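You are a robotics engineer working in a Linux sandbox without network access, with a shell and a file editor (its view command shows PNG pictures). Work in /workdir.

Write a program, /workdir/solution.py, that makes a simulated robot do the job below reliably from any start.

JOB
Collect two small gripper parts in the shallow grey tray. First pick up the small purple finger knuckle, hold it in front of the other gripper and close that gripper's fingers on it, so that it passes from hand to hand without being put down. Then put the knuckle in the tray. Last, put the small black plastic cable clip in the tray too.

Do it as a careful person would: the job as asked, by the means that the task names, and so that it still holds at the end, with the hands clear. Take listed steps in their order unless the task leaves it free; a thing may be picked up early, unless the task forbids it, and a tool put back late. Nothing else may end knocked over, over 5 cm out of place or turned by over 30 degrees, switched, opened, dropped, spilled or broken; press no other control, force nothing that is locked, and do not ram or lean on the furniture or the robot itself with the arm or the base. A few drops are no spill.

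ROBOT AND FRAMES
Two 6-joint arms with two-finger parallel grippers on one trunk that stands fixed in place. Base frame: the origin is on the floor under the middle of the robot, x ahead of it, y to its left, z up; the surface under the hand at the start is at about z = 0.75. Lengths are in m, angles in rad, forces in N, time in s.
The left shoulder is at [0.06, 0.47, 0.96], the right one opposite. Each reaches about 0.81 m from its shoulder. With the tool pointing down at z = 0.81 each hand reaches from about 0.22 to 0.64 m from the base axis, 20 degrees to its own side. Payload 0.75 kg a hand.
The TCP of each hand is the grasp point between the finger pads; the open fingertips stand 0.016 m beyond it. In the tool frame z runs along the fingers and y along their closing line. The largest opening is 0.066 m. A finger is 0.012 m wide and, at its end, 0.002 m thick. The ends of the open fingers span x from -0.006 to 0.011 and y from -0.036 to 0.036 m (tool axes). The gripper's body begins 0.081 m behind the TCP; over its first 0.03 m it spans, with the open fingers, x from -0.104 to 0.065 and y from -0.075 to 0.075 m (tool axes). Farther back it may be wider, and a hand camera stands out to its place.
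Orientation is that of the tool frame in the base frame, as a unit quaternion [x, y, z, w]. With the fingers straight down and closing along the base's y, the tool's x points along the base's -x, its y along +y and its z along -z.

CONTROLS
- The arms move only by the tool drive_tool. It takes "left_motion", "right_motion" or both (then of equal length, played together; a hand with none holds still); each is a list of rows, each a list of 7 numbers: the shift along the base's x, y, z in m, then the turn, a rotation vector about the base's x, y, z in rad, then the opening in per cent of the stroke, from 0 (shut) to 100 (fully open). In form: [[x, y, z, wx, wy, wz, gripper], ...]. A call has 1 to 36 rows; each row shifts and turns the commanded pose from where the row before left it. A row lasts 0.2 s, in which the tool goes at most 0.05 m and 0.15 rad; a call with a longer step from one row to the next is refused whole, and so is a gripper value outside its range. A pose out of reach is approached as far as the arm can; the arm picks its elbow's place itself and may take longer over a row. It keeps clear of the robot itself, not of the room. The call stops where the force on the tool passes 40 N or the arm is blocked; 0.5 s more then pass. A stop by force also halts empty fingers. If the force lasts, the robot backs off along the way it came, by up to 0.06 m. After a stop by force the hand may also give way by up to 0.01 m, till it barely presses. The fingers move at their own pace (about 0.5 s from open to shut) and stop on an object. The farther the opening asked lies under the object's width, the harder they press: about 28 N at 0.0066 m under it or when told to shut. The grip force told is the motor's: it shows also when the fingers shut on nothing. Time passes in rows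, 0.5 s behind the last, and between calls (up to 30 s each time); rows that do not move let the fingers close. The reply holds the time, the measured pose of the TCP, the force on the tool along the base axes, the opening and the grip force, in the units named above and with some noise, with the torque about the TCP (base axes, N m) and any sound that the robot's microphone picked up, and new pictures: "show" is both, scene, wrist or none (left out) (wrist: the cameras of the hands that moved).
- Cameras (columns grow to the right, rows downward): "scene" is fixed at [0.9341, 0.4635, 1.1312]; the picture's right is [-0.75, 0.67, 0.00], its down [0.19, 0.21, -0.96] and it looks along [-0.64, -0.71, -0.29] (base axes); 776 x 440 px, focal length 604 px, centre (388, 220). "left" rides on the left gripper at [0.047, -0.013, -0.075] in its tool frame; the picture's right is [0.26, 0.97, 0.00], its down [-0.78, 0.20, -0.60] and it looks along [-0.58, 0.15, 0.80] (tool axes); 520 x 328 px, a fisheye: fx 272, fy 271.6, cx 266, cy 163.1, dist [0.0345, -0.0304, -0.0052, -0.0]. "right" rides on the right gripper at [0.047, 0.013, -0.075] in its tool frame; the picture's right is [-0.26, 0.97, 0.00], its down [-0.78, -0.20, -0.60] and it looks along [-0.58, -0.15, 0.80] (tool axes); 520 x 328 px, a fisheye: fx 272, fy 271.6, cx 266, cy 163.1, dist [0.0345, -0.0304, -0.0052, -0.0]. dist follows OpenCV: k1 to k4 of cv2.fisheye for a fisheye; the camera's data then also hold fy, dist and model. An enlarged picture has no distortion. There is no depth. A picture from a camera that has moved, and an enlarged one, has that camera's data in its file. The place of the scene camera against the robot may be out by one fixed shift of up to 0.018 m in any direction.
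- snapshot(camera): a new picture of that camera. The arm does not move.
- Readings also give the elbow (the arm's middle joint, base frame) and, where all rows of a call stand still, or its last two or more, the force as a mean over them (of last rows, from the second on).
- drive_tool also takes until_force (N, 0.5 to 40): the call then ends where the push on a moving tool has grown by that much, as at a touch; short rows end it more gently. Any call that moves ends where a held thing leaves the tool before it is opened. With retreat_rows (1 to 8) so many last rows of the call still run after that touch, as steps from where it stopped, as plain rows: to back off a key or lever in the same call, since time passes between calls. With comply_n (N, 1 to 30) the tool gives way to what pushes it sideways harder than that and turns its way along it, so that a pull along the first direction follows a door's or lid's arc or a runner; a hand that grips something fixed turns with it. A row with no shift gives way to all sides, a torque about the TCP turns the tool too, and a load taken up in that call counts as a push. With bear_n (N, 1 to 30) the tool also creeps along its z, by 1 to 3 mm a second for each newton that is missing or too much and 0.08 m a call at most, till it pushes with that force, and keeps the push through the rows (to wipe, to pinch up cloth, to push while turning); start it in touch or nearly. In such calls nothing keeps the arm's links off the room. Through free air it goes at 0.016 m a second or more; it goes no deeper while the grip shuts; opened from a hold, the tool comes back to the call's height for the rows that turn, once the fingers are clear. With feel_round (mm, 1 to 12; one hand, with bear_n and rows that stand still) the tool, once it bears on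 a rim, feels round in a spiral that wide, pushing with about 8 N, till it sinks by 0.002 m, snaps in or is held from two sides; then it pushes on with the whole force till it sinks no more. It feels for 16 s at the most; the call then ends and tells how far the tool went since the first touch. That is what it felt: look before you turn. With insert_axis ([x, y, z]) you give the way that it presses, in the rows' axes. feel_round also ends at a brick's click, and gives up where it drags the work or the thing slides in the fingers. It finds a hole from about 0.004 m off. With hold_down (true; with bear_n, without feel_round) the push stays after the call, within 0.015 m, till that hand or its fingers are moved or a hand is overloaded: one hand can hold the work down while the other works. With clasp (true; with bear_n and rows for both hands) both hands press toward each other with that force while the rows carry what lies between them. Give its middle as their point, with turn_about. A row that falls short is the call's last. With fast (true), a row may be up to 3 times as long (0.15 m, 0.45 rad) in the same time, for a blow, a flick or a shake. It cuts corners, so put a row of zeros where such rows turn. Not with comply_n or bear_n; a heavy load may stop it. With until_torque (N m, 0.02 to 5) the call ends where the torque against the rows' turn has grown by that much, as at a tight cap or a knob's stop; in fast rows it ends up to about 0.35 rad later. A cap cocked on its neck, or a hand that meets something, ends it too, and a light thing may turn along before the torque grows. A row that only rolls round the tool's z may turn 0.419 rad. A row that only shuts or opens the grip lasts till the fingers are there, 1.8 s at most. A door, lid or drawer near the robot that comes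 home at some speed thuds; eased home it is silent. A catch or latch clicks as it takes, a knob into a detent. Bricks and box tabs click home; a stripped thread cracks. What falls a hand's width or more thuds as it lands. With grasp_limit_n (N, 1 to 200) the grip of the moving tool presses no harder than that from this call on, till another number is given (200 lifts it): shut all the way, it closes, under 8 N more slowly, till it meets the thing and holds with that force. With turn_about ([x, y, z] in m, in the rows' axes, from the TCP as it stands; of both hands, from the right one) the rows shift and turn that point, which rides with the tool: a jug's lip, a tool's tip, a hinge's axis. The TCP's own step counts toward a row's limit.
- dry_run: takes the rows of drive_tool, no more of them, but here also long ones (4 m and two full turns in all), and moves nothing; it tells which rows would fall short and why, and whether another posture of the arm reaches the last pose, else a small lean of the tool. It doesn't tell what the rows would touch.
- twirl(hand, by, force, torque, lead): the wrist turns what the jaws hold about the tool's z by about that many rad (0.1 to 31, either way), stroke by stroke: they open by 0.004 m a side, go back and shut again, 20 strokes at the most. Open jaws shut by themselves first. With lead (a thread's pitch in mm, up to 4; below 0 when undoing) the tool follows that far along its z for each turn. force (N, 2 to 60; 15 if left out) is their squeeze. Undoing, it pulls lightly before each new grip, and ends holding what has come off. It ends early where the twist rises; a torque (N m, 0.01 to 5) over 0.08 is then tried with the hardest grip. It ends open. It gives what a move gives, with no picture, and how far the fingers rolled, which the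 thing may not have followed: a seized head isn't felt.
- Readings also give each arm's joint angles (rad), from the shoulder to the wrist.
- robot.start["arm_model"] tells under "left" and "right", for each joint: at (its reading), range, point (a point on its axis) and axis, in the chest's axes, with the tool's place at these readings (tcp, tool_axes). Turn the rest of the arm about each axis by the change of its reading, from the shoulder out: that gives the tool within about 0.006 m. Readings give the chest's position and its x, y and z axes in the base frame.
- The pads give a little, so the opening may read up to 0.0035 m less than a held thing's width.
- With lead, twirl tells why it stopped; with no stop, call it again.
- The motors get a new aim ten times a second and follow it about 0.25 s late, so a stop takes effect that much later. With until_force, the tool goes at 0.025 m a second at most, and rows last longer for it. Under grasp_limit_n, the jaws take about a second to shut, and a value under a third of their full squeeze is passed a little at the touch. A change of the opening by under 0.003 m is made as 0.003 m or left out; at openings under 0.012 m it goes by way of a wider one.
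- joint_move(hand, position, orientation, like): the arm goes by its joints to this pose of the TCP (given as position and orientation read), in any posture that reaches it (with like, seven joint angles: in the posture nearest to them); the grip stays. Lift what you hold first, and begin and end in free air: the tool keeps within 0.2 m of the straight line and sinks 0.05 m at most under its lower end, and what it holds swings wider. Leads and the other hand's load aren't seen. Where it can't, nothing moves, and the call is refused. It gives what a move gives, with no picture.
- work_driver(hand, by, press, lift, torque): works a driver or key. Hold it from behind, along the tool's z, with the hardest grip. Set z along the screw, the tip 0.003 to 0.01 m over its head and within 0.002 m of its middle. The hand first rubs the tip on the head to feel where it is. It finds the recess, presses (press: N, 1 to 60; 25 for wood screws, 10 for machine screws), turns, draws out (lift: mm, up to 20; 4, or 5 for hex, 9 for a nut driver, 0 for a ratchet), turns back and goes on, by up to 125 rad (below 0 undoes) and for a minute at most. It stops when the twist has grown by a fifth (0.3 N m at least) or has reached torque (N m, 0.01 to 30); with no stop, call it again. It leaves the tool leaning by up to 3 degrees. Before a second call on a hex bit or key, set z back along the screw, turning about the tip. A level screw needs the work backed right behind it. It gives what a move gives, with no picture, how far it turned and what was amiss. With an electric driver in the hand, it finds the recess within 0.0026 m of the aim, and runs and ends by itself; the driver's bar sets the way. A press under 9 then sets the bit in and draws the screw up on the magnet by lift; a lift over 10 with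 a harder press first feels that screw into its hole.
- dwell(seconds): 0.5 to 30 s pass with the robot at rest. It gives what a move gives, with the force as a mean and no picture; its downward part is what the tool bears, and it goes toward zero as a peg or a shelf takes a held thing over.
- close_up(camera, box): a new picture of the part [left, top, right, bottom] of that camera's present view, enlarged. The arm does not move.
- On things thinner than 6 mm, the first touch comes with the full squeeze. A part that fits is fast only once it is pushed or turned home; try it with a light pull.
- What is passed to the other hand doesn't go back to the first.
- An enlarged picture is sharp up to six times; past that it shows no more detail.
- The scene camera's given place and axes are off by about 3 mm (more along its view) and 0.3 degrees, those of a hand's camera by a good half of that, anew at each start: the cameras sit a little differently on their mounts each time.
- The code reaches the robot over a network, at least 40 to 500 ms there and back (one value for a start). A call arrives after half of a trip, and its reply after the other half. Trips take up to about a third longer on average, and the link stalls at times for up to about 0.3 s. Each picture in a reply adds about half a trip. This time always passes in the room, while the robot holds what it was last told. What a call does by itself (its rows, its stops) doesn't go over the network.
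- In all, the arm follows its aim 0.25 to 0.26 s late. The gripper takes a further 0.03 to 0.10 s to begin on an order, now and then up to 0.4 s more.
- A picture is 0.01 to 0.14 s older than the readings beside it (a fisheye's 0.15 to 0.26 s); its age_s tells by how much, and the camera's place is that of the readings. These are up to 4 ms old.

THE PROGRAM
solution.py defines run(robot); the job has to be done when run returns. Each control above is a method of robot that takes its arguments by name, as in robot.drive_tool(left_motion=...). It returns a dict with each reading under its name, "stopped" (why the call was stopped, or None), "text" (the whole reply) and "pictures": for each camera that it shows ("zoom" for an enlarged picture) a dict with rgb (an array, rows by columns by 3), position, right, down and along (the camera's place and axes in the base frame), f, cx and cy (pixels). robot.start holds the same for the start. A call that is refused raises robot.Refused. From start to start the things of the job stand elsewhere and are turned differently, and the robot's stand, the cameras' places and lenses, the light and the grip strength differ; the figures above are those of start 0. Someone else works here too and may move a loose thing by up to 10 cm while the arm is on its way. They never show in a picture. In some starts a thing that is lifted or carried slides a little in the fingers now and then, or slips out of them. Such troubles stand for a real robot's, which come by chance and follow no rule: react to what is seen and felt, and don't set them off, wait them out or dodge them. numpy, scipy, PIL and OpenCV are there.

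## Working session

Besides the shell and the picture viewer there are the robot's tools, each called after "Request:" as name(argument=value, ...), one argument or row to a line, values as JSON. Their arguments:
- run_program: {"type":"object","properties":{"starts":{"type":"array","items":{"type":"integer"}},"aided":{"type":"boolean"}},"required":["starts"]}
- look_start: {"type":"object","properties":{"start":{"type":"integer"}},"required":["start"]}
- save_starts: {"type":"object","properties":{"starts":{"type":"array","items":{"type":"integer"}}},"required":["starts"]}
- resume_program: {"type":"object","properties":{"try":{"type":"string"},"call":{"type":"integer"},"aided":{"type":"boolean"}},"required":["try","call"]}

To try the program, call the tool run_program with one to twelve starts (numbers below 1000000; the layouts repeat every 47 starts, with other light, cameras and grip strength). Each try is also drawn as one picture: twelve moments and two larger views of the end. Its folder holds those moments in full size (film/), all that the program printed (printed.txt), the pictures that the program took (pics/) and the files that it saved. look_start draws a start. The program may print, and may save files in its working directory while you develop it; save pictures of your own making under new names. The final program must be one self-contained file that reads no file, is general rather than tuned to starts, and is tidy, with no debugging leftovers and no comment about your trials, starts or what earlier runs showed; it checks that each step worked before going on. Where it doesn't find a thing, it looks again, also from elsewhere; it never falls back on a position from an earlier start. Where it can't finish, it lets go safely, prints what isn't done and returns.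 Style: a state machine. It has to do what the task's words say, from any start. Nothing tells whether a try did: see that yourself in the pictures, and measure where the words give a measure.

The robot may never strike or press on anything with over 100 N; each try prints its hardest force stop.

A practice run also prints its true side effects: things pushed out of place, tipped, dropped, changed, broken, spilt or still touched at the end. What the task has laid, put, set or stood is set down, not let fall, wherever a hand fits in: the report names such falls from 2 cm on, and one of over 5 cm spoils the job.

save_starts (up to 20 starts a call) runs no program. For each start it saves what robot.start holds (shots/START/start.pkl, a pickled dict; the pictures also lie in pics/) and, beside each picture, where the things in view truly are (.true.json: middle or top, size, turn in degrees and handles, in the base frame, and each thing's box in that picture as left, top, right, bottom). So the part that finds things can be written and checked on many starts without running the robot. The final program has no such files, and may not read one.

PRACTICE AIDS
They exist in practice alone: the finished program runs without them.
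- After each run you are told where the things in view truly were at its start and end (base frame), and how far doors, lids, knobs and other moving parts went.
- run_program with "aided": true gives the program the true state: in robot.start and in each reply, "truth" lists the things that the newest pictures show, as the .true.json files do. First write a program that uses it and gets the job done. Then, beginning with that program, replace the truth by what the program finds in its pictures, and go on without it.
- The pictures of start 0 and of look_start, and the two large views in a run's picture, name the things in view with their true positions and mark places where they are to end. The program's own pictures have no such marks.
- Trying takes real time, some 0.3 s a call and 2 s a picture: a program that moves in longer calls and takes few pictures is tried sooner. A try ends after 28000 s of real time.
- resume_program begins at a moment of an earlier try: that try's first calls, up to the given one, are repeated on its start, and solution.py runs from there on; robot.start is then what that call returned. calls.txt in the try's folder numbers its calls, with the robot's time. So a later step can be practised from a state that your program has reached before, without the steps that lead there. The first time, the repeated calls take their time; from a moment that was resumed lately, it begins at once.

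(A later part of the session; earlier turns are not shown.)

Request:
run_program(
  starts=[58,61,62,63,64,67,68],
)

```text
start 58: the program ran to its end; ended at 163 s after 94 calls; force stops 0; side effects: none; picture: runs/010_start58/film.png
truly, at the start (base frame, m): small purple finger knuckle middle [0.457, 0.144, 0.756], turned -14.0 degrees; parts tray middle [0.654, -0.097, 0.76], turned -153.0 degrees; black cable clip middle [0.318, -0.195, 0.755], turned -50.0 degrees; large stepper motor shaft middle [0.346, -0.283, 0.809], turned to 0.0 degrees (shut 0.0, open 360.0); large stepper motor middle [0.345, -0.279, 0.775], turned 110.0 degrees; brown prototype board middle [0.4, -0.211, 0.752], turned 59.0 degrees; yellow motor strap middle [0.398, -0.287, 0.752], turned 63.0 degrees; boom signal wire middle [0.585, -0.483, 0.98]; boom servo wire middle [0.597, -0.488, 0.966]; camera head middle [0.693, -0.414, 1.034], turned to 0.0 degrees (shut 0.0, open 40.0); boom forearm middle [0.567, -0.558, 1.056], turned to 0.0 degrees (shut 0.0, open 25.0); boom video cable middle [0.631, -0.494, 0.98]; lens focus ring middle [0.722, -0.377, 1.041], turned to 0.0 degrees (shut 0.0, open 120.0); camera head lead middle [0.677, -0.462, 1.01]; boom upper link middle [0.562, -0.589, 0.987], turned to -0.0 degrees (shut 0.0, open 20.0); boom turntable middle [0.607, -0.499, 0.852], turned to -0.0 degrees (shut 0.0, open 20.0)
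truly, at the end (base frame, m): small purple finger knuckle middle [0.641, -0.11, 0.76], turned -137.0 degrees; parts tray middle [0.655, -0.096, 0.76], turned -153.0 degrees; black cable clip middle [0.622, -0.101, 0.759], turned -144.0 degrees; large stepper motor shaft middle [0.346, -0.283, 0.809], turned to 0.0 degrees (shut 0.0, open 360.0); large stepper motor middle [0.345, -0.279, 0.775], turned 110.0 degrees; yellow motor strap middle [0.398, -0.287, 0.752], turned 63.0 degrees; brown prototype board middle [0.4, -0.211, 0.752], turned 59.0 degrees; boom signal wire middle [0.585, -0.483, 0.98]; boom servo wire middle [0.597, -0.488, 0.966]; boom forearm middle [0.567, -0.558, 1.056], turned to 0.0 degrees (shut 0.0, open 25.0); press lever middle [0.666, 0.38, 1.031], turned to -0.0 degrees (shut 0.0, open 125.0); boom upper link middle [0.562, -0.589, 0.987], turned to -0.0 degrees (shut 0.0, open 20.0); boom video cable middle [0.631, -0.494, 0.98]; boom turntable middle [0.607, -0.499, 0.852], turned to -0.0 degrees (shut 0.0, open 20.0); camera head lead middle [0.677, -0.462, 1.01]; camera head middle [0.693, -0.414, 1.034], turned to 0.0 degrees (shut 0.0, open 40.0)
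truly, parts that move: large stepper motor shaft turns from 0 (shut) to 360 (open) degrees: 0 at the start, 0 to 0 on the way, 0 at the end; camera head turns from 0 (shut) to 40 (open) degrees: 0 at the start, 0 to 0 on the way, 0 at the end; boom forearm turns from 0 (shut) to 25 (open) degrees: 0 at the start, 0 to 0 on the way, 0 at the end; lens focus ring turns from 0 (shut) to 120 (open) degrees: 0 at the start, 0 to 0 on the way, 0 at the end; boom upper link turns from 0 (shut) to 20 (open) degrees: -0 at the start, -0 to -0 on the way, -0 at the end; boom turntable turns from 0 (shut) to 20 (open) degrees: -0 at the start, -0 to -0 on the way, -0 at the end; press ram slides from 0 (shut) to 34 (open) mm: 0 at the start, 0 to 0 on the way, 0 at the end; press lever turns from 0 (shut) to 125 (open) degrees: -0 at the start, -0 to -0 on the way, -0 at the end
pick_clip: the cable clip is no longer where it was
Done: the knuckle has passed from hand to hand, and it and the clip lie in the tray.

start 61: the program ran to its end; ended at 159 s after 92 calls; force stops 0; side effects: none; picture: runs/010_start61/film.png
truly, at the start (base frame, m): small purple finger knuckle middle [0.504, 0.126, 0.756], turned -75.0 degrees; parts tray middle [0.62, -0.049, 0.76], turned -52.0 degrees; black cable clip middle [0.338, -0.115, 0.755], turned 34.0 degrees; large stepper motor shaft middle [0.346, -0.233, 0.809], turned to 0.0 degrees (shut 0.0, open 360.0); large stepper motor middle [0.345, -0.229, 0.775], turned 110.0 degrees; brown prototype board middle [0.4, -0.161, 0.752], turned 59.0 degrees; yellow motor strap middle [0.398, -0.237, 0.752], turned 63.0 degrees; press lever middle [0.666, 0.43, 1.031], turned to -0.0 degrees (shut 0.0,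 open 125.0); camera head middle [0.693, -0.364, 1.034], turned to 0.0 degrees (shut 0.0, open 40.0)
truly, at the end (base frame, m): small purple finger knuckle middle [0.633, -0.066, 0.76], turned -134.0 degrees; parts tray middle [0.623, -0.047, 0.76], turned -53.0 degrees; black cable clip middle [0.585, -0.038, 0.759], turned 41.0 degrees; large stepper motor shaft middle [0.346, -0.233, 0.809], turned to 0.0 degrees (shut 0.0, open 360.0); large stepper motor middle [0.345, -0.229, 0.775], turned 110.0 degrees; yellow motor strap middle [0.398, -0.237, 0.752], turned 63.0 degrees; brown prototype board middle [0.4, -0.161, 0.752], turned 59.0 degrees; boom forearm middle [0.567, -0.508, 1.056], turned to 0.0 degrees (shut 0.0, open 25.0); boom upper link middle [0.562, -0.539, 0.987], turned to -0.0 degrees (shut 0.0, open 20.0); boom turntable middle [0.607, -0.449, 0.852], turned to -0.0 degrees (shut 0.0, open 20.0); press lever middle [0.666, 0.43, 1.031], turned to -0.0 degrees (shut 0.0, open 125.0); camera head middle [0.693, -0.364, 1.034], turned to 0.0 degrees (shut 0.0, open 40.0)
truly, parts that move: large stepper motor shaft turns from 0 (shut) to 360 (open) degrees: 0 at the start, 0 to 0 on the way, 0 at the end; press lever turns from 0 (shut) to 125 (open) degrees: -0 at the start, -0 to -0 on the way, -0 at the end; camera head turns from 0 (shut) to 40 (open) degrees: 0 at the start, 0 to 0 on the way, 0 at the end; boom turntable turns from 0 (shut) to 20 (open) degrees: -0 at the start, -0 to -0 on the way, -0 at the end; press ram slides from 0 (shut) to 34 (open) mm: 0 at the start, 0 to 0 on the way, 0 at the end; boom forearm turns from 0 (shut) to 25 (open) degrees: 0 at the start, 0 to 0 on the way, 0 at the end; boom upper link turns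 from 0 (shut) to 20 (open) degrees: -0 at the start, -0 to -0 on the way, -0 at the end
Done: the knuckle has passed from hand to hand, and it and the clip lie in the tray.

start 62: the program ran to its end; ended at 139 s after 89 calls; force stops 0; side effects: none; picture: runs/010_start62/film.png
truly, at the start (base frame, m): small purple finger knuckle middle [0.263, 0.029, 0.756], turned -73.0 degrees; parts tray middle [0.528, -0.184, 0.76], turned -67.0 degrees; black cable clip middle [0.307, -0.043, 0.755], turned 168.0 degrees; boom signal wire middle [0.535, -0.483, 0.98]; boom servo wire middle [0.547, -0.488, 0.966]; large stepper motor shaft middle [0.296, -0.283, 0.809], turned to 0.0 degrees (shut 0.0, open 360.0); boom video cable middle [0.581, -0.494, 0.98]; camera head middle [0.643, -0.414, 1.034], turned to 0.0 degrees (shut 0.0, open 40.0); camera head lead middle [0.626, -0.462, 1.01]; lens focus ring middle [0.672, -0.377, 1.041], turned to 0.0 degrees (shut 0.0, open 120.0); yellow motor strap middle [0.348, -0.288, 0.752], turned 63.0 degrees; large stepper motor middle [0.295, -0.279, 0.775], turned 110.0 degrees; boom turntable middle [0.557, -0.499, 0.852], turned to -0.0 degrees (shut 0.0, open 20.0); boom forearm middle [0.517, -0.558, 1.056], turned to 0.0 degrees (shut 0.0, open 25.0); brown prototype board middle [0.35, -0.212, 0.752], turned 59.0 degrees; boom upper link middle [0.512, -0.589, 0.987], turned to -0.0 degrees (shut 0.0, open 20.0)
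truly, at the end (base frame, m): small purple finger knuckle middle [0.527, -0.154, 0.76], turned 35.0 degrees; parts tray middle [0.528, -0.184, 0.76], turned -67.0 degrees; black cable clip middle [0.542, -0.213, 0.759], turned -151.0 degrees; large stepper motor shaft middle [0.296, -0.283, 0.809], turned to 0.0 degrees (shut 0.0, open 360.0); large stepper motor middle [0.295, -0.279, 0.775], turned 110.0 degrees; yellow motor strap middle [0.348, -0.288, 0.752], turned 63.0 degrees; brown prototype board middle [0.35, -0.212, 0.752], turned 59.0 degrees; boom signal wire middle [0.535, -0.483, 0.98]; boom servo wire middle [0.547, -0.488, 0.966]; boom forearm middle [0.517, -0.558, 1.056], turned to 0.0 degrees (shut 0.0, open 25.0); boom video cable middle [0.581, -0.494, 0.98]; boom upper link middle [0.512, -0.589, 0.987], turned to -0.0 degrees (shut 0.0, open 20.0); boom turntable middle [0.557, -0.499, 0.852], turned to -0.0 degrees (shut 0.0, open 20.0); camera head lead middle [0.626, -0.462, 1.01]; camera head middle [0.643, -0.414, 1.034], turned to 0.0 degrees (shut 0.0, open 40.0); lens focus ring middle [0.672, -0.377, 1.041], turned to 0.0 degrees (shut 0.0, open 120.0)
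truly, parts that move: large stepper motor shaft turns from 0 (shut) to 360 (open) degrees: 0 at the start, 0 to 0 on the way, 0 at the end; camera head turns from 0 (shut) to 40 (open) degrees: 0 at the start, 0 to 0 on the way, 0 at the end; lens focus ring turns from 0 (shut) to 120 (open) degrees: 0 at the start, 0 to 0 on the way, 0 at the end; boom turntable turns from 0 (shut) to 20 (open) degrees: -0 at the start, -0 to -0 on the way, -0 at the end; boom forearm turns from 0 (shut) to 25 (open) degrees: 0 at the start, 0 to 0 on the way, 0 at the end; boom upper link turns from 0 (shut) to 20 (open) degrees: -0 at the start, -0 to -0 on the way, -0 at the end; press ram slides from 0 (shut) to 34 (open) mm: 0 at the start, 0 to 0 on the way, 0 at the end; press lever turns from 0 (shut) to 125 (open) degrees: -0 at the start, -0 to -0 on the way, -0 at the end
Done: the knuckle has passed from hand to hand, and it and the clip lie in the tray.

start 63: the program ran to its end; ended at 146 s after 78 calls; force stops 0; side effects: none; picture: runs/010_start63/film.png
truly, at the start (base frame, m): small purple finger knuckle middle [0.347, 0.132, 0.756], turned 124.0 degrees; parts tray middle [0.571, -0.06, 0.76], turned -127.0 degrees; black cable clip middle [0.433, -0.166, 0.755], turned -19.0 degrees; large stepper motor shaft middle [0.296, -0.233, 0.809], turned to 0.0 degrees (shut 0.0, open 360.0); large stepper motor middle [0.295, -0.229, 0.775], turned 110.0 degrees; brown prototype board middle [0.35, -0.162, 0.752], turned 59.0 degrees; yellow motor strap middle [0.348, -0.238, 0.752], turned 63.0 degrees; press lever middle [0.616, 0.43, 1.031], turned to -0.0 degrees (shut 0.0, open 125.0); boom signal wire middle [0.535, -0.433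, 0.98]; boom servo wire middle [0.547, -0.438, 0.966]
truly, at the end (base frame, m): small purple finger knuckle middle [0.593, -0.053, 0.76], turned -140.0 degrees; parts tray middle [0.575, -0.066, 0.76], turned -127.0 degrees; black cable clip middle [0.552, -0.096, 0.759], turned 38.0 degrees; large stepper motor shaft middle [0.296, -0.233, 0.809], turned to 0.0 degrees (shut 0.0, open 360.0); large stepper motor middle [0.295, -0.229, 0.775], turned 110.0 degrees; boom signal wire middle [0.535, -0.433, 0.98]; yellow motor strap middle [0.348, -0.238, 0.752], turned 63.0 degrees; boom servo wire middle [0.547, -0.438, 0.966]; boom forearm middle [0.517, -0.508, 1.056], turned to 0.0 degrees (shut 0.0, open 25.0); brown prototype board middle [0.35, -0.162, 0.752], turned 59.0 degrees; boom upper link middle [0.512, -0.539, 0.987], turned to -0.0 degrees (shut 0.0, open 20.0); boom video cable middle [0.581, -0.444, 0.98]; boom turntable middle [0.557, -0.449, 0.852], turned to -0.0 degrees (shut 0.0, open 20.0); press lever middle [0.616, 0.43, 1.031], turned to -0.0 degrees (shut 0.0, open 125.0); camera head middle [0.643, -0.364, 1.034], turned to 0.0 degrees (shut 0.0, open 40.0); lens focus ring middle [0.672, -0.327, 1.041], turned to 0.0 degrees (shut 0.0, open 120.0)
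truly, parts that move: large stepper motor shaft turns from 0 (shut) to 360 (open) degrees: 0 at the start, 0 to 0 on the way, 0 at the end; press lever turns from 0 (shut) to 125 (open) degrees: -0 at the start, -0 to -0 on the way, -0 at the end; boom forearm turns from 0 (shut) to 25 (open) degrees: 0 at the start, 0 to 0 on the way, 0 at the end; boom upper link turns from 0 (shut) to 20 (open) degrees: -0 at the start, -0 to -0 on the way, -0 at the end; boom turntable turns from 0 (shut) to 20 (open) degrees: -0 at the start, -0 to -0 on the way, -0 at the end; camera head turns from 0 (shut) to 40 (open) degrees: 0 at the start, 0 to 0 on the way, 0 at the end; lens focus ring turns from 0 (shut) to 120 (open) degrees: 0 at the start, 0 to 0 on the way, 0 at the end; press ram slides from 0 (shut) to 34 (open) mm: 0 at the start, 0 to 0 on the way, 0 at the end
Done: the knuckle has passed from hand to hand, and it and the clip lie in the tray.

start 64: the program ran to its end; ended at 174 s after 115 calls; force stops 0; side effects: none; picture: runs/010_start64/film.png
truly, at the start (base frame, m): small purple finger knuckle middle [0.348, 0.109, 0.756], turned -107.0 degrees; parts tray middle [0.606, -0.057, 0.76], turned -69.0 degrees; black cable clip middle [0.412, -0.023, 0.755], turned 113.0 degrees; large stepper motor shaft middle [0.296, -0.183, 0.809], turned to 0.0 degrees (shut 0.0, open 360.0); large stepper motor middle [0.295, -0.179, 0.775], turned 110.0 degrees; brown prototype board middle [0.35, -0.112, 0.752], turned 59.0 degrees; yellow motor strap middle [0.348, -0.188, 0.752], turned 63.0 degrees; boom signal wire middle [0.535, -0.383, 0.98]; boom servo wire middle [0.547, -0.388, 0.966]; boom video cable middle [0.581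, -0.394, 0.98]; camera head middle [0.643, -0.314, 1.034], turned to 0.0 degrees (shut 0.0, open 40.0); boom forearm middle [0.517, -0.458, 1.056], turned to 0.0 degrees (shut 0.0, open 25.0); camera head lead middle [0.626, -0.362, 1.01]; lens focus ring middle [0.672, -0.277, 1.041], turned to 0.0 degrees (shut 0.0, open 120.0); boom turntable middle [0.557, -0.399, 0.852], turned to -0.0 degrees (shut 0.0, open 20.0); boom upper link middle [0.512, -0.489, 0.987], turned to -0.0 degrees (shut 0.0, open 20.0)
truly, at the end (base frame, m): small purple finger knuckle middle [0.614, -0.079, 0.76], turned 31.0 degrees; parts tray middle [0.607, -0.055, 0.76], turned -69.0 degrees; black cable clip middle [0.596, -0.029, 0.757], turned -146.0 degrees; large stepper motor shaft middle [0.296, -0.183, 0.809], turned to 0.0 degrees (shut 0.0, open 360.0); boom signal wire middle [0.535, -0.383, 0.98]; boom servo wire middle [0.547, -0.388, 0.966]; boom forearm middle [0.517, -0.458, 1.056], turned to 0.0 degrees (shut 0.0, open 25.0); large stepper motor middle [0.295, -0.179, 0.775], turned 110.0 degrees; boom upper link middle [0.512, -0.489, 0.987], turned to -0.0 degrees (shut 0.0, open 20.0); yellow motor strap middle [0.348, -0.188, 0.752], turned 63.0 degrees; boom video cable middle [0.581, -0.394, 0.98]; boom turntable middle [0.557, -0.399, 0.852], turned to -0.0 degrees (shut 0.0, open 20.0); brown prototype board middle [0.35, -0.112, 0.752], turned 59.0 degrees; camera head lead middle [0.626, -0.362, 1.01]; camera head middle [0.643, -0.314, 1.034], turned to 0.0 degrees (shut 0.0, open 40.0); grey motor cable middle [0.569, -0.496, 0.816]
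truly, parts that move: large stepper motor shaft turns from 0 (shut) to 360 (open) degrees: 0 at the start, 0 to 0 on the way, 0 at the end; camera head turns from 0 (shut) to 40 (open) degrees: 0 at the start, 0 to 0 on the way, 0 at the end; boom forearm turns from 0 (shut) to 25 (open) degrees: 0 at the start, 0 to 0 on the way, 0 at the end; lens focus ring turns from 0 (shut) to 120 (open) degrees: 0 at the start, 0 to 0 on the way, 0 at the end; boom turntable turns from 0 (shut) to 20 (open) degrees: -0 at the start, -0 to -0 on the way, -0 at the end; boom upper link turns from 0 (shut) to 20 (open) degrees: -0 at the start, -0 to -0 on the way, -0 at the end; press ram slides from 0 (shut) to 34 (open) mm: 0 at the start, 0 to 0 on the way, 0 at the end; press lever turns from 0 (shut) to 125 (open) degrees: -0 at the start, -0 to -0 on the way, -0 at the end
place_clip: the part has slipped from the right hand
Done: the knuckle has passed from hand to hand, and it and the clip lie in the tray.

start 67: the program ran to its end; ended at 151 s after 84 calls; force stops 0; side effects: none; picture: runs/010_start67/film.png
truly, at the start (base frame, m): small purple finger knuckle middle [0.491, 0.144, 0.756], turned -46.0 degrees; parts tray middle [0.564, -0.149, 0.76], turned -157.0 degrees; black cable clip middle [0.408, -0.153, 0.755], turned -12.0 degrees; large stepper motor shaft middle [0.296, -0.183, 0.809], turned to 0.0 degrees (shut 0.0, open 360.0); large stepper motor middle [0.295, -0.179, 0.775], turned 110.0 degrees; brown prototype board middle [0.35, -0.111, 0.752], turned 59.0 degrees; yellow motor strap middle [0.348, -0.187, 0.752], turned 63.0 degrees; boom signal wire middle [0.535, -0.383, 0.98]; boom servo wire middle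 [0.547, -0.388, 0.966]; camera head middle [0.643, -0.314, 1.034], turned to 0.0 degrees (shut 0.0, open 40.0); boom video cable middle [0.581, -0.394, 0.98]; boom forearm middle [0.517, -0.458, 1.056], turned to 0.0 degrees (shut 0.0, open 25.0); lens focus ring middle [0.672, -0.277, 1.041], turned to 0.0 degrees (shut 0.0, open 120.0); camera head lead middle [0.626, -0.362, 1.01]; boom turntable middle [0.557, -0.399, 0.852], turned to -0.0 degrees (shut 0.0, open 20.0); boom upper link middle [0.512, -0.489, 0.987], turned to -0.0 degrees (shut 0.0, open 20.0)
truly, at the end (base frame, m): small purple finger knuckle middle [0.594, -0.139, 0.76], turned -152.0 degrees; parts tray middle [0.564, -0.149, 0.76], turned -157.0 degrees; black cable clip middle [0.537, -0.161, 0.759], turned 26.0 degrees; large stepper motor shaft middle [0.296, -0.183, 0.809], turned to 0.0 degrees (shut 0.0, open 360.0); boom signal wire middle [0.535, -0.383, 0.98]; boom servo wire middle [0.547, -0.388, 0.966]; boom forearm middle [0.517, -0.458, 1.056], turned to 0.0 degrees (shut 0.0, open 25.0); large stepper motor middle [0.295, -0.179, 0.775], turned 110.0 degrees; boom upper link middle [0.512, -0.489, 0.987], turned to -0.0 degrees (shut 0.0, open 20.0); yellow motor strap middle [0.348, -0.187, 0.752], turned 63.0 degrees; boom video cable middle [0.581, -0.394, 0.98]; boom turntable middle [0.557, -0.399, 0.852], turned to -0.0 degrees (shut 0.0, open 20.0); camera head lead middle [0.626, -0.362, 1.01]; brown prototype board middle [0.35, -0.111, 0.752], turned 59.0 degrees; short grey cable middle [0.555, -0.46, 0.812]; camera head middle [0.643, -0.314, 1.034], turned to 0.0 degrees (shut 0.0, open 40.0)
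truly, parts that move: large stepper motor shaft turns from 0 (shut) to 360 (open) degrees: 0 at the start, 0 to 0 on the way, 0 at the end; camera head turns from 0 (shut) to 40 (open) degrees: 0 at the start, 0 to 0 on the way, 0 at the end; boom forearm turns from 0 (shut) to 25 (open) degrees: 0 at the start, 0 to 0 on the way, 0 at the end; lens focus ring turns from 0 (shut) to 120 (open) degrees: 0 at the start, 0 to 0 on the way, 0 at the end; boom turntable turns from 0 (shut) to 20 (open) degrees: -0 at the start, -0 to -0 on the way, -0 at the end; boom upper link turns from 0 (shut) to 20 (open) degrees: -0 at the start, -0 to -0 on the way, -0 at the end; press lever turns from 0 (shut) to 125 (open) degrees: -0 at the start, -0 to -0 on the way, -0 at the end
Done: the knuckle has passed from hand to hand, and it and the clip lie in the tray.

start 68: the program ran to its end; ended at 156 s after 84 calls; force stops 0; side effects: none; picture: runs/010_start68/film.png
truly, at the start (base frame, m): small purple finger knuckle middle [0.502, 0.014, 0.756], turned 135.0 degrees; parts tray middle [0.591, -0.062, 0.76], turned -81.0 degrees; black cable clip middle [0.293, -0.058, 0.755], turned -154.0 degrees; large stepper motor shaft middle [0.296, -0.233, 0.809], turned to 0.0 degrees (shut 0.0, open 360.0); large stepper motor middle [0.295, -0.229, 0.775], turned 110.0 degrees; yellow motor strap middle [0.348, -0.237, 0.752], turned 63.0 degrees; brown prototype board middle [0.35, -0.161, 0.752], turned 59.0 degrees; boom signal wire middle [0.535, -0.433, 0.98]; boom servo wire middle [0.547, -0.438, 0.966]; boom video cable middle [0.581, -0.444, 0.98]; camera head middle [0.643, -0.364, 1.034], turned to 0.0 degrees (shut 0.0, open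 40.0); camera head lead middle [0.626, -0.412, 1.01]; boom forearm middle [0.517, -0.508, 1.056], turned to 0.0 degrees (shut 0.0, open 25.0); lens focus ring middle [0.672, -0.327, 1.041], turned to 0.0 degrees (shut 0.0, open 120.0); boom turntable middle [0.557, -0.449, 0.852], turned to -0.0 degrees (shut 0.0, open 20.0); boom upper link middle [0.512, -0.539, 0.987], turned to -0.0 degrees (shut 0.0, open 20.0)
truly, at the end (base frame, m): small purple finger knuckle middle [0.599, -0.074, 0.76], turned 46.0 degrees; parts tray middle [0.591, -0.062, 0.76], turned -81.0 degrees; black cable clip middle [0.575, -0.025, 0.759], turned -165.0 degrees; large stepper motor shaft middle [0.296, -0.233, 0.809], turned to 0.0 degrees (shut 0.0, open 360.0); large stepper motor middle [0.295, -0.229, 0.775], turned 110.0 degrees; boom signal wire middle [0.535, -0.433, 0.98]; yellow motor strap middle [0.348, -0.237, 0.752], turned 63.0 degrees; boom servo wire middle [0.547, -0.438, 0.966]; boom forearm middle [0.517, -0.508, 1.056], turned to 0.0 degrees (shut 0.0, open 25.0); brown prototype board middle [0.35, -0.161, 0.752], turned 59.0 degrees; boom upper link middle [0.512, -0.539, 0.987], turned to -0.0 degrees (shut 0.0, open 20.0); boom video cable middle [0.581, -0.444, 0.98]; boom turntable middle [0.557, -0.449, 0.852], turned to -0.0 degrees (shut 0.0, open 20.0); camera head lead middle [0.626, -0.412, 1.01]; camera head middle [0.643, -0.364, 1.034], turned to 0.0 degrees (shut 0.0, open 40.0); lens focus ring middle [0.672, -0.327, 1.041], turned to 0.0 degrees (shut 0.0, open 120.0)
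truly, parts that move: large stepper motor shaft turns from 0 (shut) to 360 (open) degrees: 0 at the start, 0 to 0 on the way, 0 at the end; camera head turns from 0 (shut) to 40 (open) degrees: 0 at the start, 0 to 0 on the way, 0 at the end; boom forearm turns from 0 (shut) to 25 (open) degrees: 0 at the start, 0 to 0 on the way, 0 at the end; lens focus ring turns from 0 (shut) to 120 (open) degrees: 0 at the start, 0 to 0 on the way, 0 at the end; boom turntable turns from 0 (shut) to 20 (open) degrees: -0 at the start, -0 to -0 on the way, -0 at the end; boom upper link turns from 0 (shut) to 20 (open) degrees: -0 at the start, -0 to -0 on the way, -0 at the end; press ram slides from 0 (shut) to 34 (open) mm: 0 at the start, 0 to 0 on the way, 0 at the end; press lever turns from 0 (shut) to 125 (open) degrees: -0 at the start, -0 to -0 on the way, -0 at the end
Done: the knuckle has passed from hand to hand, and it and the clip lie in the tray.
```

```bash
cd /workdir && sed -n '/STATE place_clip/,/STATE check/p' runs/010_start64/log.txt | cut -c1-170 | head -50; echo; sed -n '/STATE place_knuckle/,/STATE check/p' runs/010_start63/log.txt | cut -c1-130 | grep -v "see.*cable clip"; echo;  sed -n '/STATE place_clip/,/STATE check/p' runs/010_start58/log.txt | cut -c1-130
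```

```text
119.5 STATE place_clip
123.4   STOP stopped in row 14 (right hand): the held thing left the tool; the commanded pose is now the measured one | time_s: 123.4 left_position: [0.3042, 0.3294, 0.99
123.4   right travel [ 548.  -105.   859.7] tilt 20 err [-27.3  23.9  -9.9] 18.0deg n 1 F [-9.  -7.2 -2.1]
123.4 !! place_clip the part has slipped from the right hand
123.4 STATE recover
124.7   right grip 28 -> 28.1
126.9   right move [510.  -88.2 897.4] tilt 15 err [ 0.5  0.7 -2.6] 0.3deg n 1 F [6.7 5.6 1. ]
128.2   right grip 66 -> 66.0
128.2 STATE pick_clip
128.2   see 24 recognise cable clip m0.87 [500.9 -84.2 753.7] tilt 2 yaw -139 sh12 (0.4s)
132.5   right move [ 475.1 -106.9  823.1] tilt 10 err [-1.  -0.9 -3.3] 0.4deg n 1 F [-0.1 -0.5 -2. ]
132.5   right travel [ 475.1 -106.9  823.1] tilt 10 err [-1.  -0.9 -3.3] 0.4deg n 1 F [-0.1 -0.5 -2. ]
132.5   see 25 recognise cable clip m0.90 [507.7 -82.4 752.1] tilt 5 yaw -136 sh12 (0.4s)
132.5  DO take right cable clip   
138.2   right move [500.1 -87.8 778.6] tilt 11 err [-0.6 -1.3 -3.5] 0.2deg n 3 F [ 2.4  0.8 -2.2]
138.2   see 26 follow cable clip m0.97 [507.1 -80.4 753.7] tilt 6 yaw -136 sh12 (0.0s)
142.1   right move [504.7 -82.9 750.8] tilt 11 err [-0.1  0.9  0.7] 0.2deg n 2 F [-4.1 -2.5 -2.3]
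142.1   see 27 follow cable clip m0.95 [506.9 -78.8 754.3] tilt 6 yaw -136 sh12 (0.1s)
143.6   right grip 15 -> 15.0
144.9   right grip 0 -> 11.7
144.9    held [-3.2  0.  -2. ] x [ 96.4   0.1 -26.7] None
147.3   right move [505.8 -81.6 791.8] tilt 12 err [1.6 2.7 1.8] 0.3deg n 1 F [-0.7 -0.3 -1.1]
147.3 STATE place_clip
149.7   right travel [ 540.2 -110.8  892. ] tilt 15 err [2.1 0.5 0.9] 0.4deg n 1 F [9.1 7.7 2. ]
149.7  DO check_hold right cable clip
149.7   see 28 follow cable clip m0.94 [ 544.  -108.8  895.2] tilt 1 yaw -144 sh12 (0.0s)
149.7    held [-2.8  0.2 -1.6] x [ 96.3   0.3 -27. ] 0.0006117383449548812
149.7   see 29 recognise_tray  m0.75 [608.9 -62.8 762.7] tilt 3 yaw 114 sh99 (0.1s)
155.0   right move [596.  -36.7 788. ] tilt 35 err [0.6 1.4 2.5] 0.3deg n 2 F [-4.4 -3.7  0. ]
155.0   see 30 recognise_tray  m0.63 [605.2 -53.4 766.2] tilt 4 yaw 114 sh99 (0.2s)
159.2   right move [592.2 -27.4 756. ] tilt 35 err [-0.6  0.7  0.2] 0.2deg n 2 F [-3.  -3.8 -1. ]
160.5   right grip 26 -> 25.8
162.9   right move [591.7 -26.6 796.5] tilt 35 err [ 0.2  1.  -2.9] 0.3deg n 1 F [19.6 16.9 -1.9]
164.2   right grip 66 -> 65.8
164.2  DO lies_in_tray cable clip
168.3   right move [ 539.1 -105.3  892. ] tilt 15 err [ 0.1 -0.6 -0.4] 0.2deg n 1 F [-4.  -3.3 -2.7]
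168.3   right travel [ 539.1 -105.3  892. ] tilt 15 err [ 0.1 -0.6 -0.4] 0.2deg n 1 F [-4.  -3.3 -2.7]
168.3   see 31 recognise_tray  m0.94 [608.5 -61.  762.9] tilt 4 yaw 113 sh99 (0.1s)
168.3     True {'knuckle': array([-25.2,  -2.4,   8.9]), 'cable clip': array([26.7,  3.1, 12.3])}
168.3 STATE check

 69.8 STATE place_knuckle
 76.5   right travel [ 519.3 -110.2  865.8] tilt 15 err [-3.9 -3.3 -2.9] 3.7deg n 1 F [ 3.   2.3 -0.8]
 76.5  DO check_hold right knuckle
 76.5   see 12 follow knuckle m0.97 [ 523.4 -107.2  862.7] tilt 163 yaw -139 sh14 (0.1s)
 76.5    held [-9.9 -0.2  2.2] x [ 87.8  -2.6 -47.8] 0.001939502978175923
 76.5   see 13 recognise_tray  m0.57 [576.9 -62.7 765. ] tilt 1 yaw 52 sh99 (0.1s)
 82.6   right move [590.8 -57.1 789.5] tilt 30 err [-1.  -0.5 -2.4] 0.4deg n 2 F [ 0.2 -0.3  0.4]
 82.6   see 14 recognise_tray  m0.36 [572.9 -55.6 765.7] tilt 1 yaw 52 sh99 (0.2s)
 87.8   right move [586.8 -49.9 755.2] tilt 30 err [-1.4 -0.3 -1.2] 0.3deg n 2 F [-9.3 -8.9  0.3]
 89.4   right grip 27 -> 27.0
 92.1   right move [585.3 -49.8 794.4] tilt 30 err [3.2 1.2 1.2] 0.6deg n 1 F [16.6 12.2 -0.2]
 93.7   right grip 66 -> 65.9
 93.7  DO lies_in_tray knuckle
 98.1   right move [521.8 -97.1 865.8] tilt 15 err [0.4 0.7 0.6] 0.3deg n 1 F [8.4 7.  1.1]
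 98.1   right travel [521.8 -97.1 865.8] tilt 15 err [0.4 0.7 0.6] 0.3deg n 1 F [8.4 7.  1.1]
 98.1   see 15 recognise_tray  m0.94 [580.2 -67.5 764.8] tilt 1 yaw 52 sh99 (0.1s)
 98.1     True {'knuckle': array([21.9, -7.8, 10.4])}
 98.1 STATE pick_clip
103.9   right travel [ 420.1 -170.8  826.5] tilt 0 err [-0.9 -1.   5. ] 1.3deg n 1 F [ 3.3  3.  -1.2]
103.9  DO take right cable clip   
108.7   right move [ 440.7 -170.6  777.5] tilt 1 err [-0.2  1.  -0.9] 0.1deg n 2 F [ 3.   1.7 -1.7]
113.5   right move [ 439.  -169.4  747.1] tilt 1 err [-0.9  0.4  0.6] 0.2deg n 2 F [-6.8 -5.3 -1.4]
115.4   right grip 15 -> 15.0
117.0   right grip 0 -> 11.8
117.0    held [ 4.7  0.  -2.5] x [-100.     0.1   -1. ] None
119.5   right move [ 438.9 -168.6  788.1] tilt 1 err [ 1.3  0.6 -0.5] 0.2deg n 1 F [ 6.7  5.1 -0.8]
119.5 STATE place_clip
123.5   right travel [ 528.5 -108.   865.8] tilt 15 err [ 0.3  2.2 -4.8] 1.9deg n 1 F [-12.8 -10.8  -4.6]
123.5  DO check_hold right cable clip
123.5    held [ 4.9 -0.3 -2.3] x [-100.     0.5   -2.2] 0.0005417830825431236
123.5   see 21 recognise_tray  m0.58 [580.4 -67.7 764.4] tilt 1 yaw 52 sh99 (0.1s)
127.2   right move [561.2 -93.6 795.3] tilt 20 err [-1.4 -2.7 -1.7] 0.4deg n 1 F [16.1 10.4  0.1]
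127.2   see 22 recognise_tray  m0.44 [577.7 -64.3 764.9] tilt 2 yaw 52 sh99 (0.1s)
130.3   right move [558.7 -90.4 760.8] tilt 20 err [-0.9  0.1 -0.5] 0.2deg n 1 F [-8.3 -5.8 -1. ]
131.7   right grip 26 -> 25.8
134.3   right move [558.5 -91.3 800.7] tilt 20 err [ 0.8  2.1 -1.7] 0.4deg n 1 F [16.3 12.3 -0.7]
135.8   right grip 66 -> 65.7
135.8  DO lies_in_tray cable clip
138.0   right travel [ 526.3 -105.2  865.8] tilt 15 err [ 1.6 -0.2  2.8] 0.3deg n 1 F [-5.6 -4.9 -3.3]
138.0   see 23 recognise_tray  m0.85 [580.4 -67.3 764.5] tilt 2 yaw 52 sh99 (0.1s)
138.0     True {'knuckle': array([21.9, -7.8, 10.4]), 'cable clip': array([-40.3,   0.4,  10.2])}
138.0 STATE check

132.3 STATE place_clip
140.2   right move [ 578.5 -148.1  884.3] tilt 20 err [-0.3  0.3 -4.1] 0.4deg n 1 F [21.4 14.2  1.8]
140.2   right travel [ 578.5 -148.1  884.3] tilt 20 err [-0.3  0.3 -4.1] 0.4deg n 1 F [21.4 14.2  1.8]
140.2  DO check_hold right cable clip
140.2   see 28 follow cable clip m0.59 [ 583.5 -145.2  884.9] tilt 28 yaw -148 sh12 (0.1s)
140.2    held [-7.1 -0.6 -2.4] x [99.1  0.2 13.4] 0.0029839010047822876
140.2   see 29 recognise_tray  m0.61 [ 661.2 -103.3  761.3] tilt 2 yaw 23 sh99 (0.1s)
144.2   right move [ 617.8 -111.2  789.1] tilt 25 err [-2.2 -2.3  0.4] 0.3deg n 1 F [-4.5 -4.3 -2. ]
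144.2   see 30 recognise_tray  m0.59 [656.5 -93.8 763.1] tilt 2 yaw 23 sh99 (0.1s)
147.2   right move [ 613.3 -102.2  755.9] tilt 25 err [-1.2 -1.  -0.2] 0.3deg n 1 F [-16.  -10.2  -1.3]
148.7   right grip 26 -> 25.9
151.3   right move [ 613.6 -103.9  797. ] tilt 25 err [0.4 2.5 1.1] 0.4deg n 1 F [-1.7 -0.6 -1.2]
152.8   right grip 66 -> 65.9
152.8  DO lies_in_tray cable clip
155.1   right travel [ 577.  -144.5  884.3] tilt 20 err [ 1.6  2.5 -0.1] 0.1deg n 1 F [-1.7 -0.8 -3.9]
155.1   see 31 recognise_tray  m1.00 [ 660.8 -103.3  761.5] tilt 2 yaw 23 sh99 (0.1s)
155.1     True {'knuckle': array([-20. ,  -3.7,  10. ]), 'cable clip': array([-35.4,   9.4,  10.3])}
155.1 STATE check
```

```bash
cd /workdir/dev; wc -l src/*; cat src/1_geometry.py
```

```text
  176 src/1_geometry.py
  366 src/2_vision.py
  260 src/3_arm.py
  382 src/4_job.py
 1184 total
"""Pass the purple knuckle from hand to hand, then put it and the black cable clip in the grey tray.

Poses are 4x4 matrices in the base frame (m, rad). The arms' readings are some millimetres and
degrees off, so every approach is steered by the hand's own camera: the outline of the thing in
the picture is matched with a model of its shape, which tells where it lies from the fingertips.
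"""
from collections import Counter
from dataclasses import dataclass, replace
from enum import Enum
from functools import cached_property

import cv2
import numpy as np
from scipy.interpolate import interp1d
from scipy.ndimage import binary_fill_holes, gaussian_filter1d, map_coordinates
from scipy.spatial.transform import Rotation

MM = 0.001
DEG = np.pi / 180
TABLE_Z = 0.75
CLUTTER_Z = 0.82  # Travelling hands stay above the low things on the bench.


class Setback(Exception):
    """A step has not worked."""


# ------------------------------------------------------------------------------------------ poses


def shift(x=0.0, y=0.0, z=0.0):
    offset = np.stack(np.broadcast_arrays(x, y, z), -1)
    pose = np.tile(np.eye(4), offset.shape[:-1] + (1, 1))
    pose[..., :3, 3] = offset
    return pose


def turn(axis, angle):
    i, j = {"x": (1, 2), "y": (2, 0), "z": (0, 1)}[axis]
    pose = np.tile(np.eye(4), np.shape(angle) + (1, 1))
    pose[..., i, i] = pose[..., j, j] = np.cos(angle)
    pose[..., j, i] = np.sin(angle)
    pose[..., i, j] = -np.sin(angle)
    return pose


def make_pose(position, axes):
    pose = shift(*position)
    pose[:3, :3] = axes
    return pose


def place_of(pose):
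    return pose[..., :3, 3]


def axes_of(pose):
    return pose[..., :3, :3]


def inverse(pose):
    return np.linalg.inv(pose)


def transform(pose, points):
    return np.atleast_2d(points) @ np.swapaxes(axes_of(pose), -1, -2) + pose[..., None, :3, 3]


def turn_between(first, second):
    """The rotation vector, in the base's axes, that turns one pose's axes into the other's."""
    return Rotation.from_matrix(axes_of(second) @ np.swapaxes(axes_of(first), -1, -2)).as_rotvec()


def length(vector):
    return np.linalg.norm(vector, axis=-1)


def combinations(*choices):
    return [grid.ravel() for grid in np.meshgrid(*choices, indexing="ij")]


def excess(value, limit, scale):
    """A cost that is zero up to the limit and one at a scale's distance beyond it."""
    return (np.maximum(value - limit, 0) / scale) ** 2


def cheapest(cost, *choices):
    best = np.argmin(cost)
    return (cost[best], *(choice[best] for choice in choices))


DOWN = turn("y", np.pi)


# ----------------------------------------------------------------------------------------- shapes


def rounded_block(x, half_length, half_width, radius, bottom, top, bevel=0.0):
    """The corner points of a convex block with rounded upright edges, from sizes in mm."""
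    angles = np.concatenate([np.linspace(k, k + 1, 8 if radius else 1) for k in range(4)]) * np.pi / 2
    corners = np.repeat([(1, 1), (-1, 1), (-1, -1), (1, -1)], len(angles) // 4, axis=0)
    half = np.array([half_length, half_width])
    ring = corners * (half - radius) + radius * np.c_[np.cos(angles), np.sin(angles)]
    inset = ring * (1 - bevel / half)
    layers = (inset, bottom), (ring, bottom + bevel), (ring, top - bevel), (inset, top)
    points = np.vstack([np.c_[layer + [x, 0], np.full(len(layer), z)] for layer, z in layers])
    return np.unique(points, axis=0) * MM


@dataclass
class Shape:
    """A thing as it lies: the origin is on the surface under it, x along its length, z up."""

    pieces: list  # Convex sets of points.
    grips: tuple = ()  # The x of the places where it can be gripped across y.

    def __post_init__(self):
        self.points = np.vstack(self.pieces)
        self.size = np.ptp(self.points, axis=0)
        self.middle = np.array([0, 0, self.points[:, 2].max() - self.size[2] / 2])

    def tipped(self, rotation):
        points = transform(rotation, self.points)
        low, high = points.min(0), points.max(0)
        settle = shift(0, -(low[1] + high[1]) / 2, -low[2]) @ rotation
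        return Shape([transform(settle, piece) for piece in self.pieces], self.grips)


def knuckle_shapes():
    """Two round bosses, one of them forked, joined by a waist: lying flat, and on its side."""
    pieces = [rounded_block(-9, 7, 7, 7, 0, 12, 0.5), rounded_block(-4.5, 4.5, 4.8, 0, 0, 12, 0.5)]
    for prong in (0, 3.3), (8.7, 12):
        pieces += [rounded_block(9, 7, 7, 7, *prong, 0.5), rounded_block(0, 9, 4.8, 0, *prong, 0.5)]
    flat = Shape(pieces, (-9 * MM, 9 * MM))
    return [flat, flat.tipped(turn("x", 90 * DEG))]


def clip_shapes():
    """A plate with a tube across it: on the plate, on either side, and on its back."""
    tube = rounded_block(5, 4.5, 4.5, 4.5, -6, 6, 0.6)[:, [0, 2, 1]] + [0, 0, 5.1 * MM]
    flat = Shape([rounded_block(0, 13, 6, 3.6, 0, 3, 0.6), tube], (4 * MM,))
    tumbles = turn("x", 90 * DEG), turn("x", -90 * DEG), turn("y", -21 * DEG) @ turn("x", np.pi)
    return [flat] + [flat.tipped(rotation) for rotation in tumbles]


def finger_pieces(gap, height=28 * MM):
    """The ends of both fingers; the origin is midway between their tips, the axes are the tool's."""
    return [
        np.array([(x, side * (gap / 2 + y), -back)
                  for back in (0, height)
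                  for x in (-4.9 * MM - 0.34 * back, 4.9 * MM + 0.19 * back)
                  for y in (0.09 * back, 1.8 * MM + 0.48 * back)])
        for side in (1, -1)
    ]


TRAY = Shape([rounded_block(0, 74.3, 49.3, 9.5, 19, 20)])  # The rim alone: the walls look like wood.
TRAY_INSIDE = np.array([72, 47]) * MM
TRAY_FLOOR, TRAY_RIM = 4.5 * MM, 20 * MM


@dataclass
class Sighting:
    shape: Shape
    pose: np.ndarray
    match: float = 0.0  # From 0 to 1: how well the shape explains the outline seen.

    @property
    def middle(self):
        return transform(self.pose, self.shape.middle)[0]

    def on_table(self):
        """The same thing, level and at the table's height."""
        x, y, _ = place_of(self.pose)
        yaw = np.arctan2(self.pose[1, 0], self.pose[0, 0])
        return replace(self, pose=shift(x, y, TABLE_Z) @ turn("z", yaw))
```

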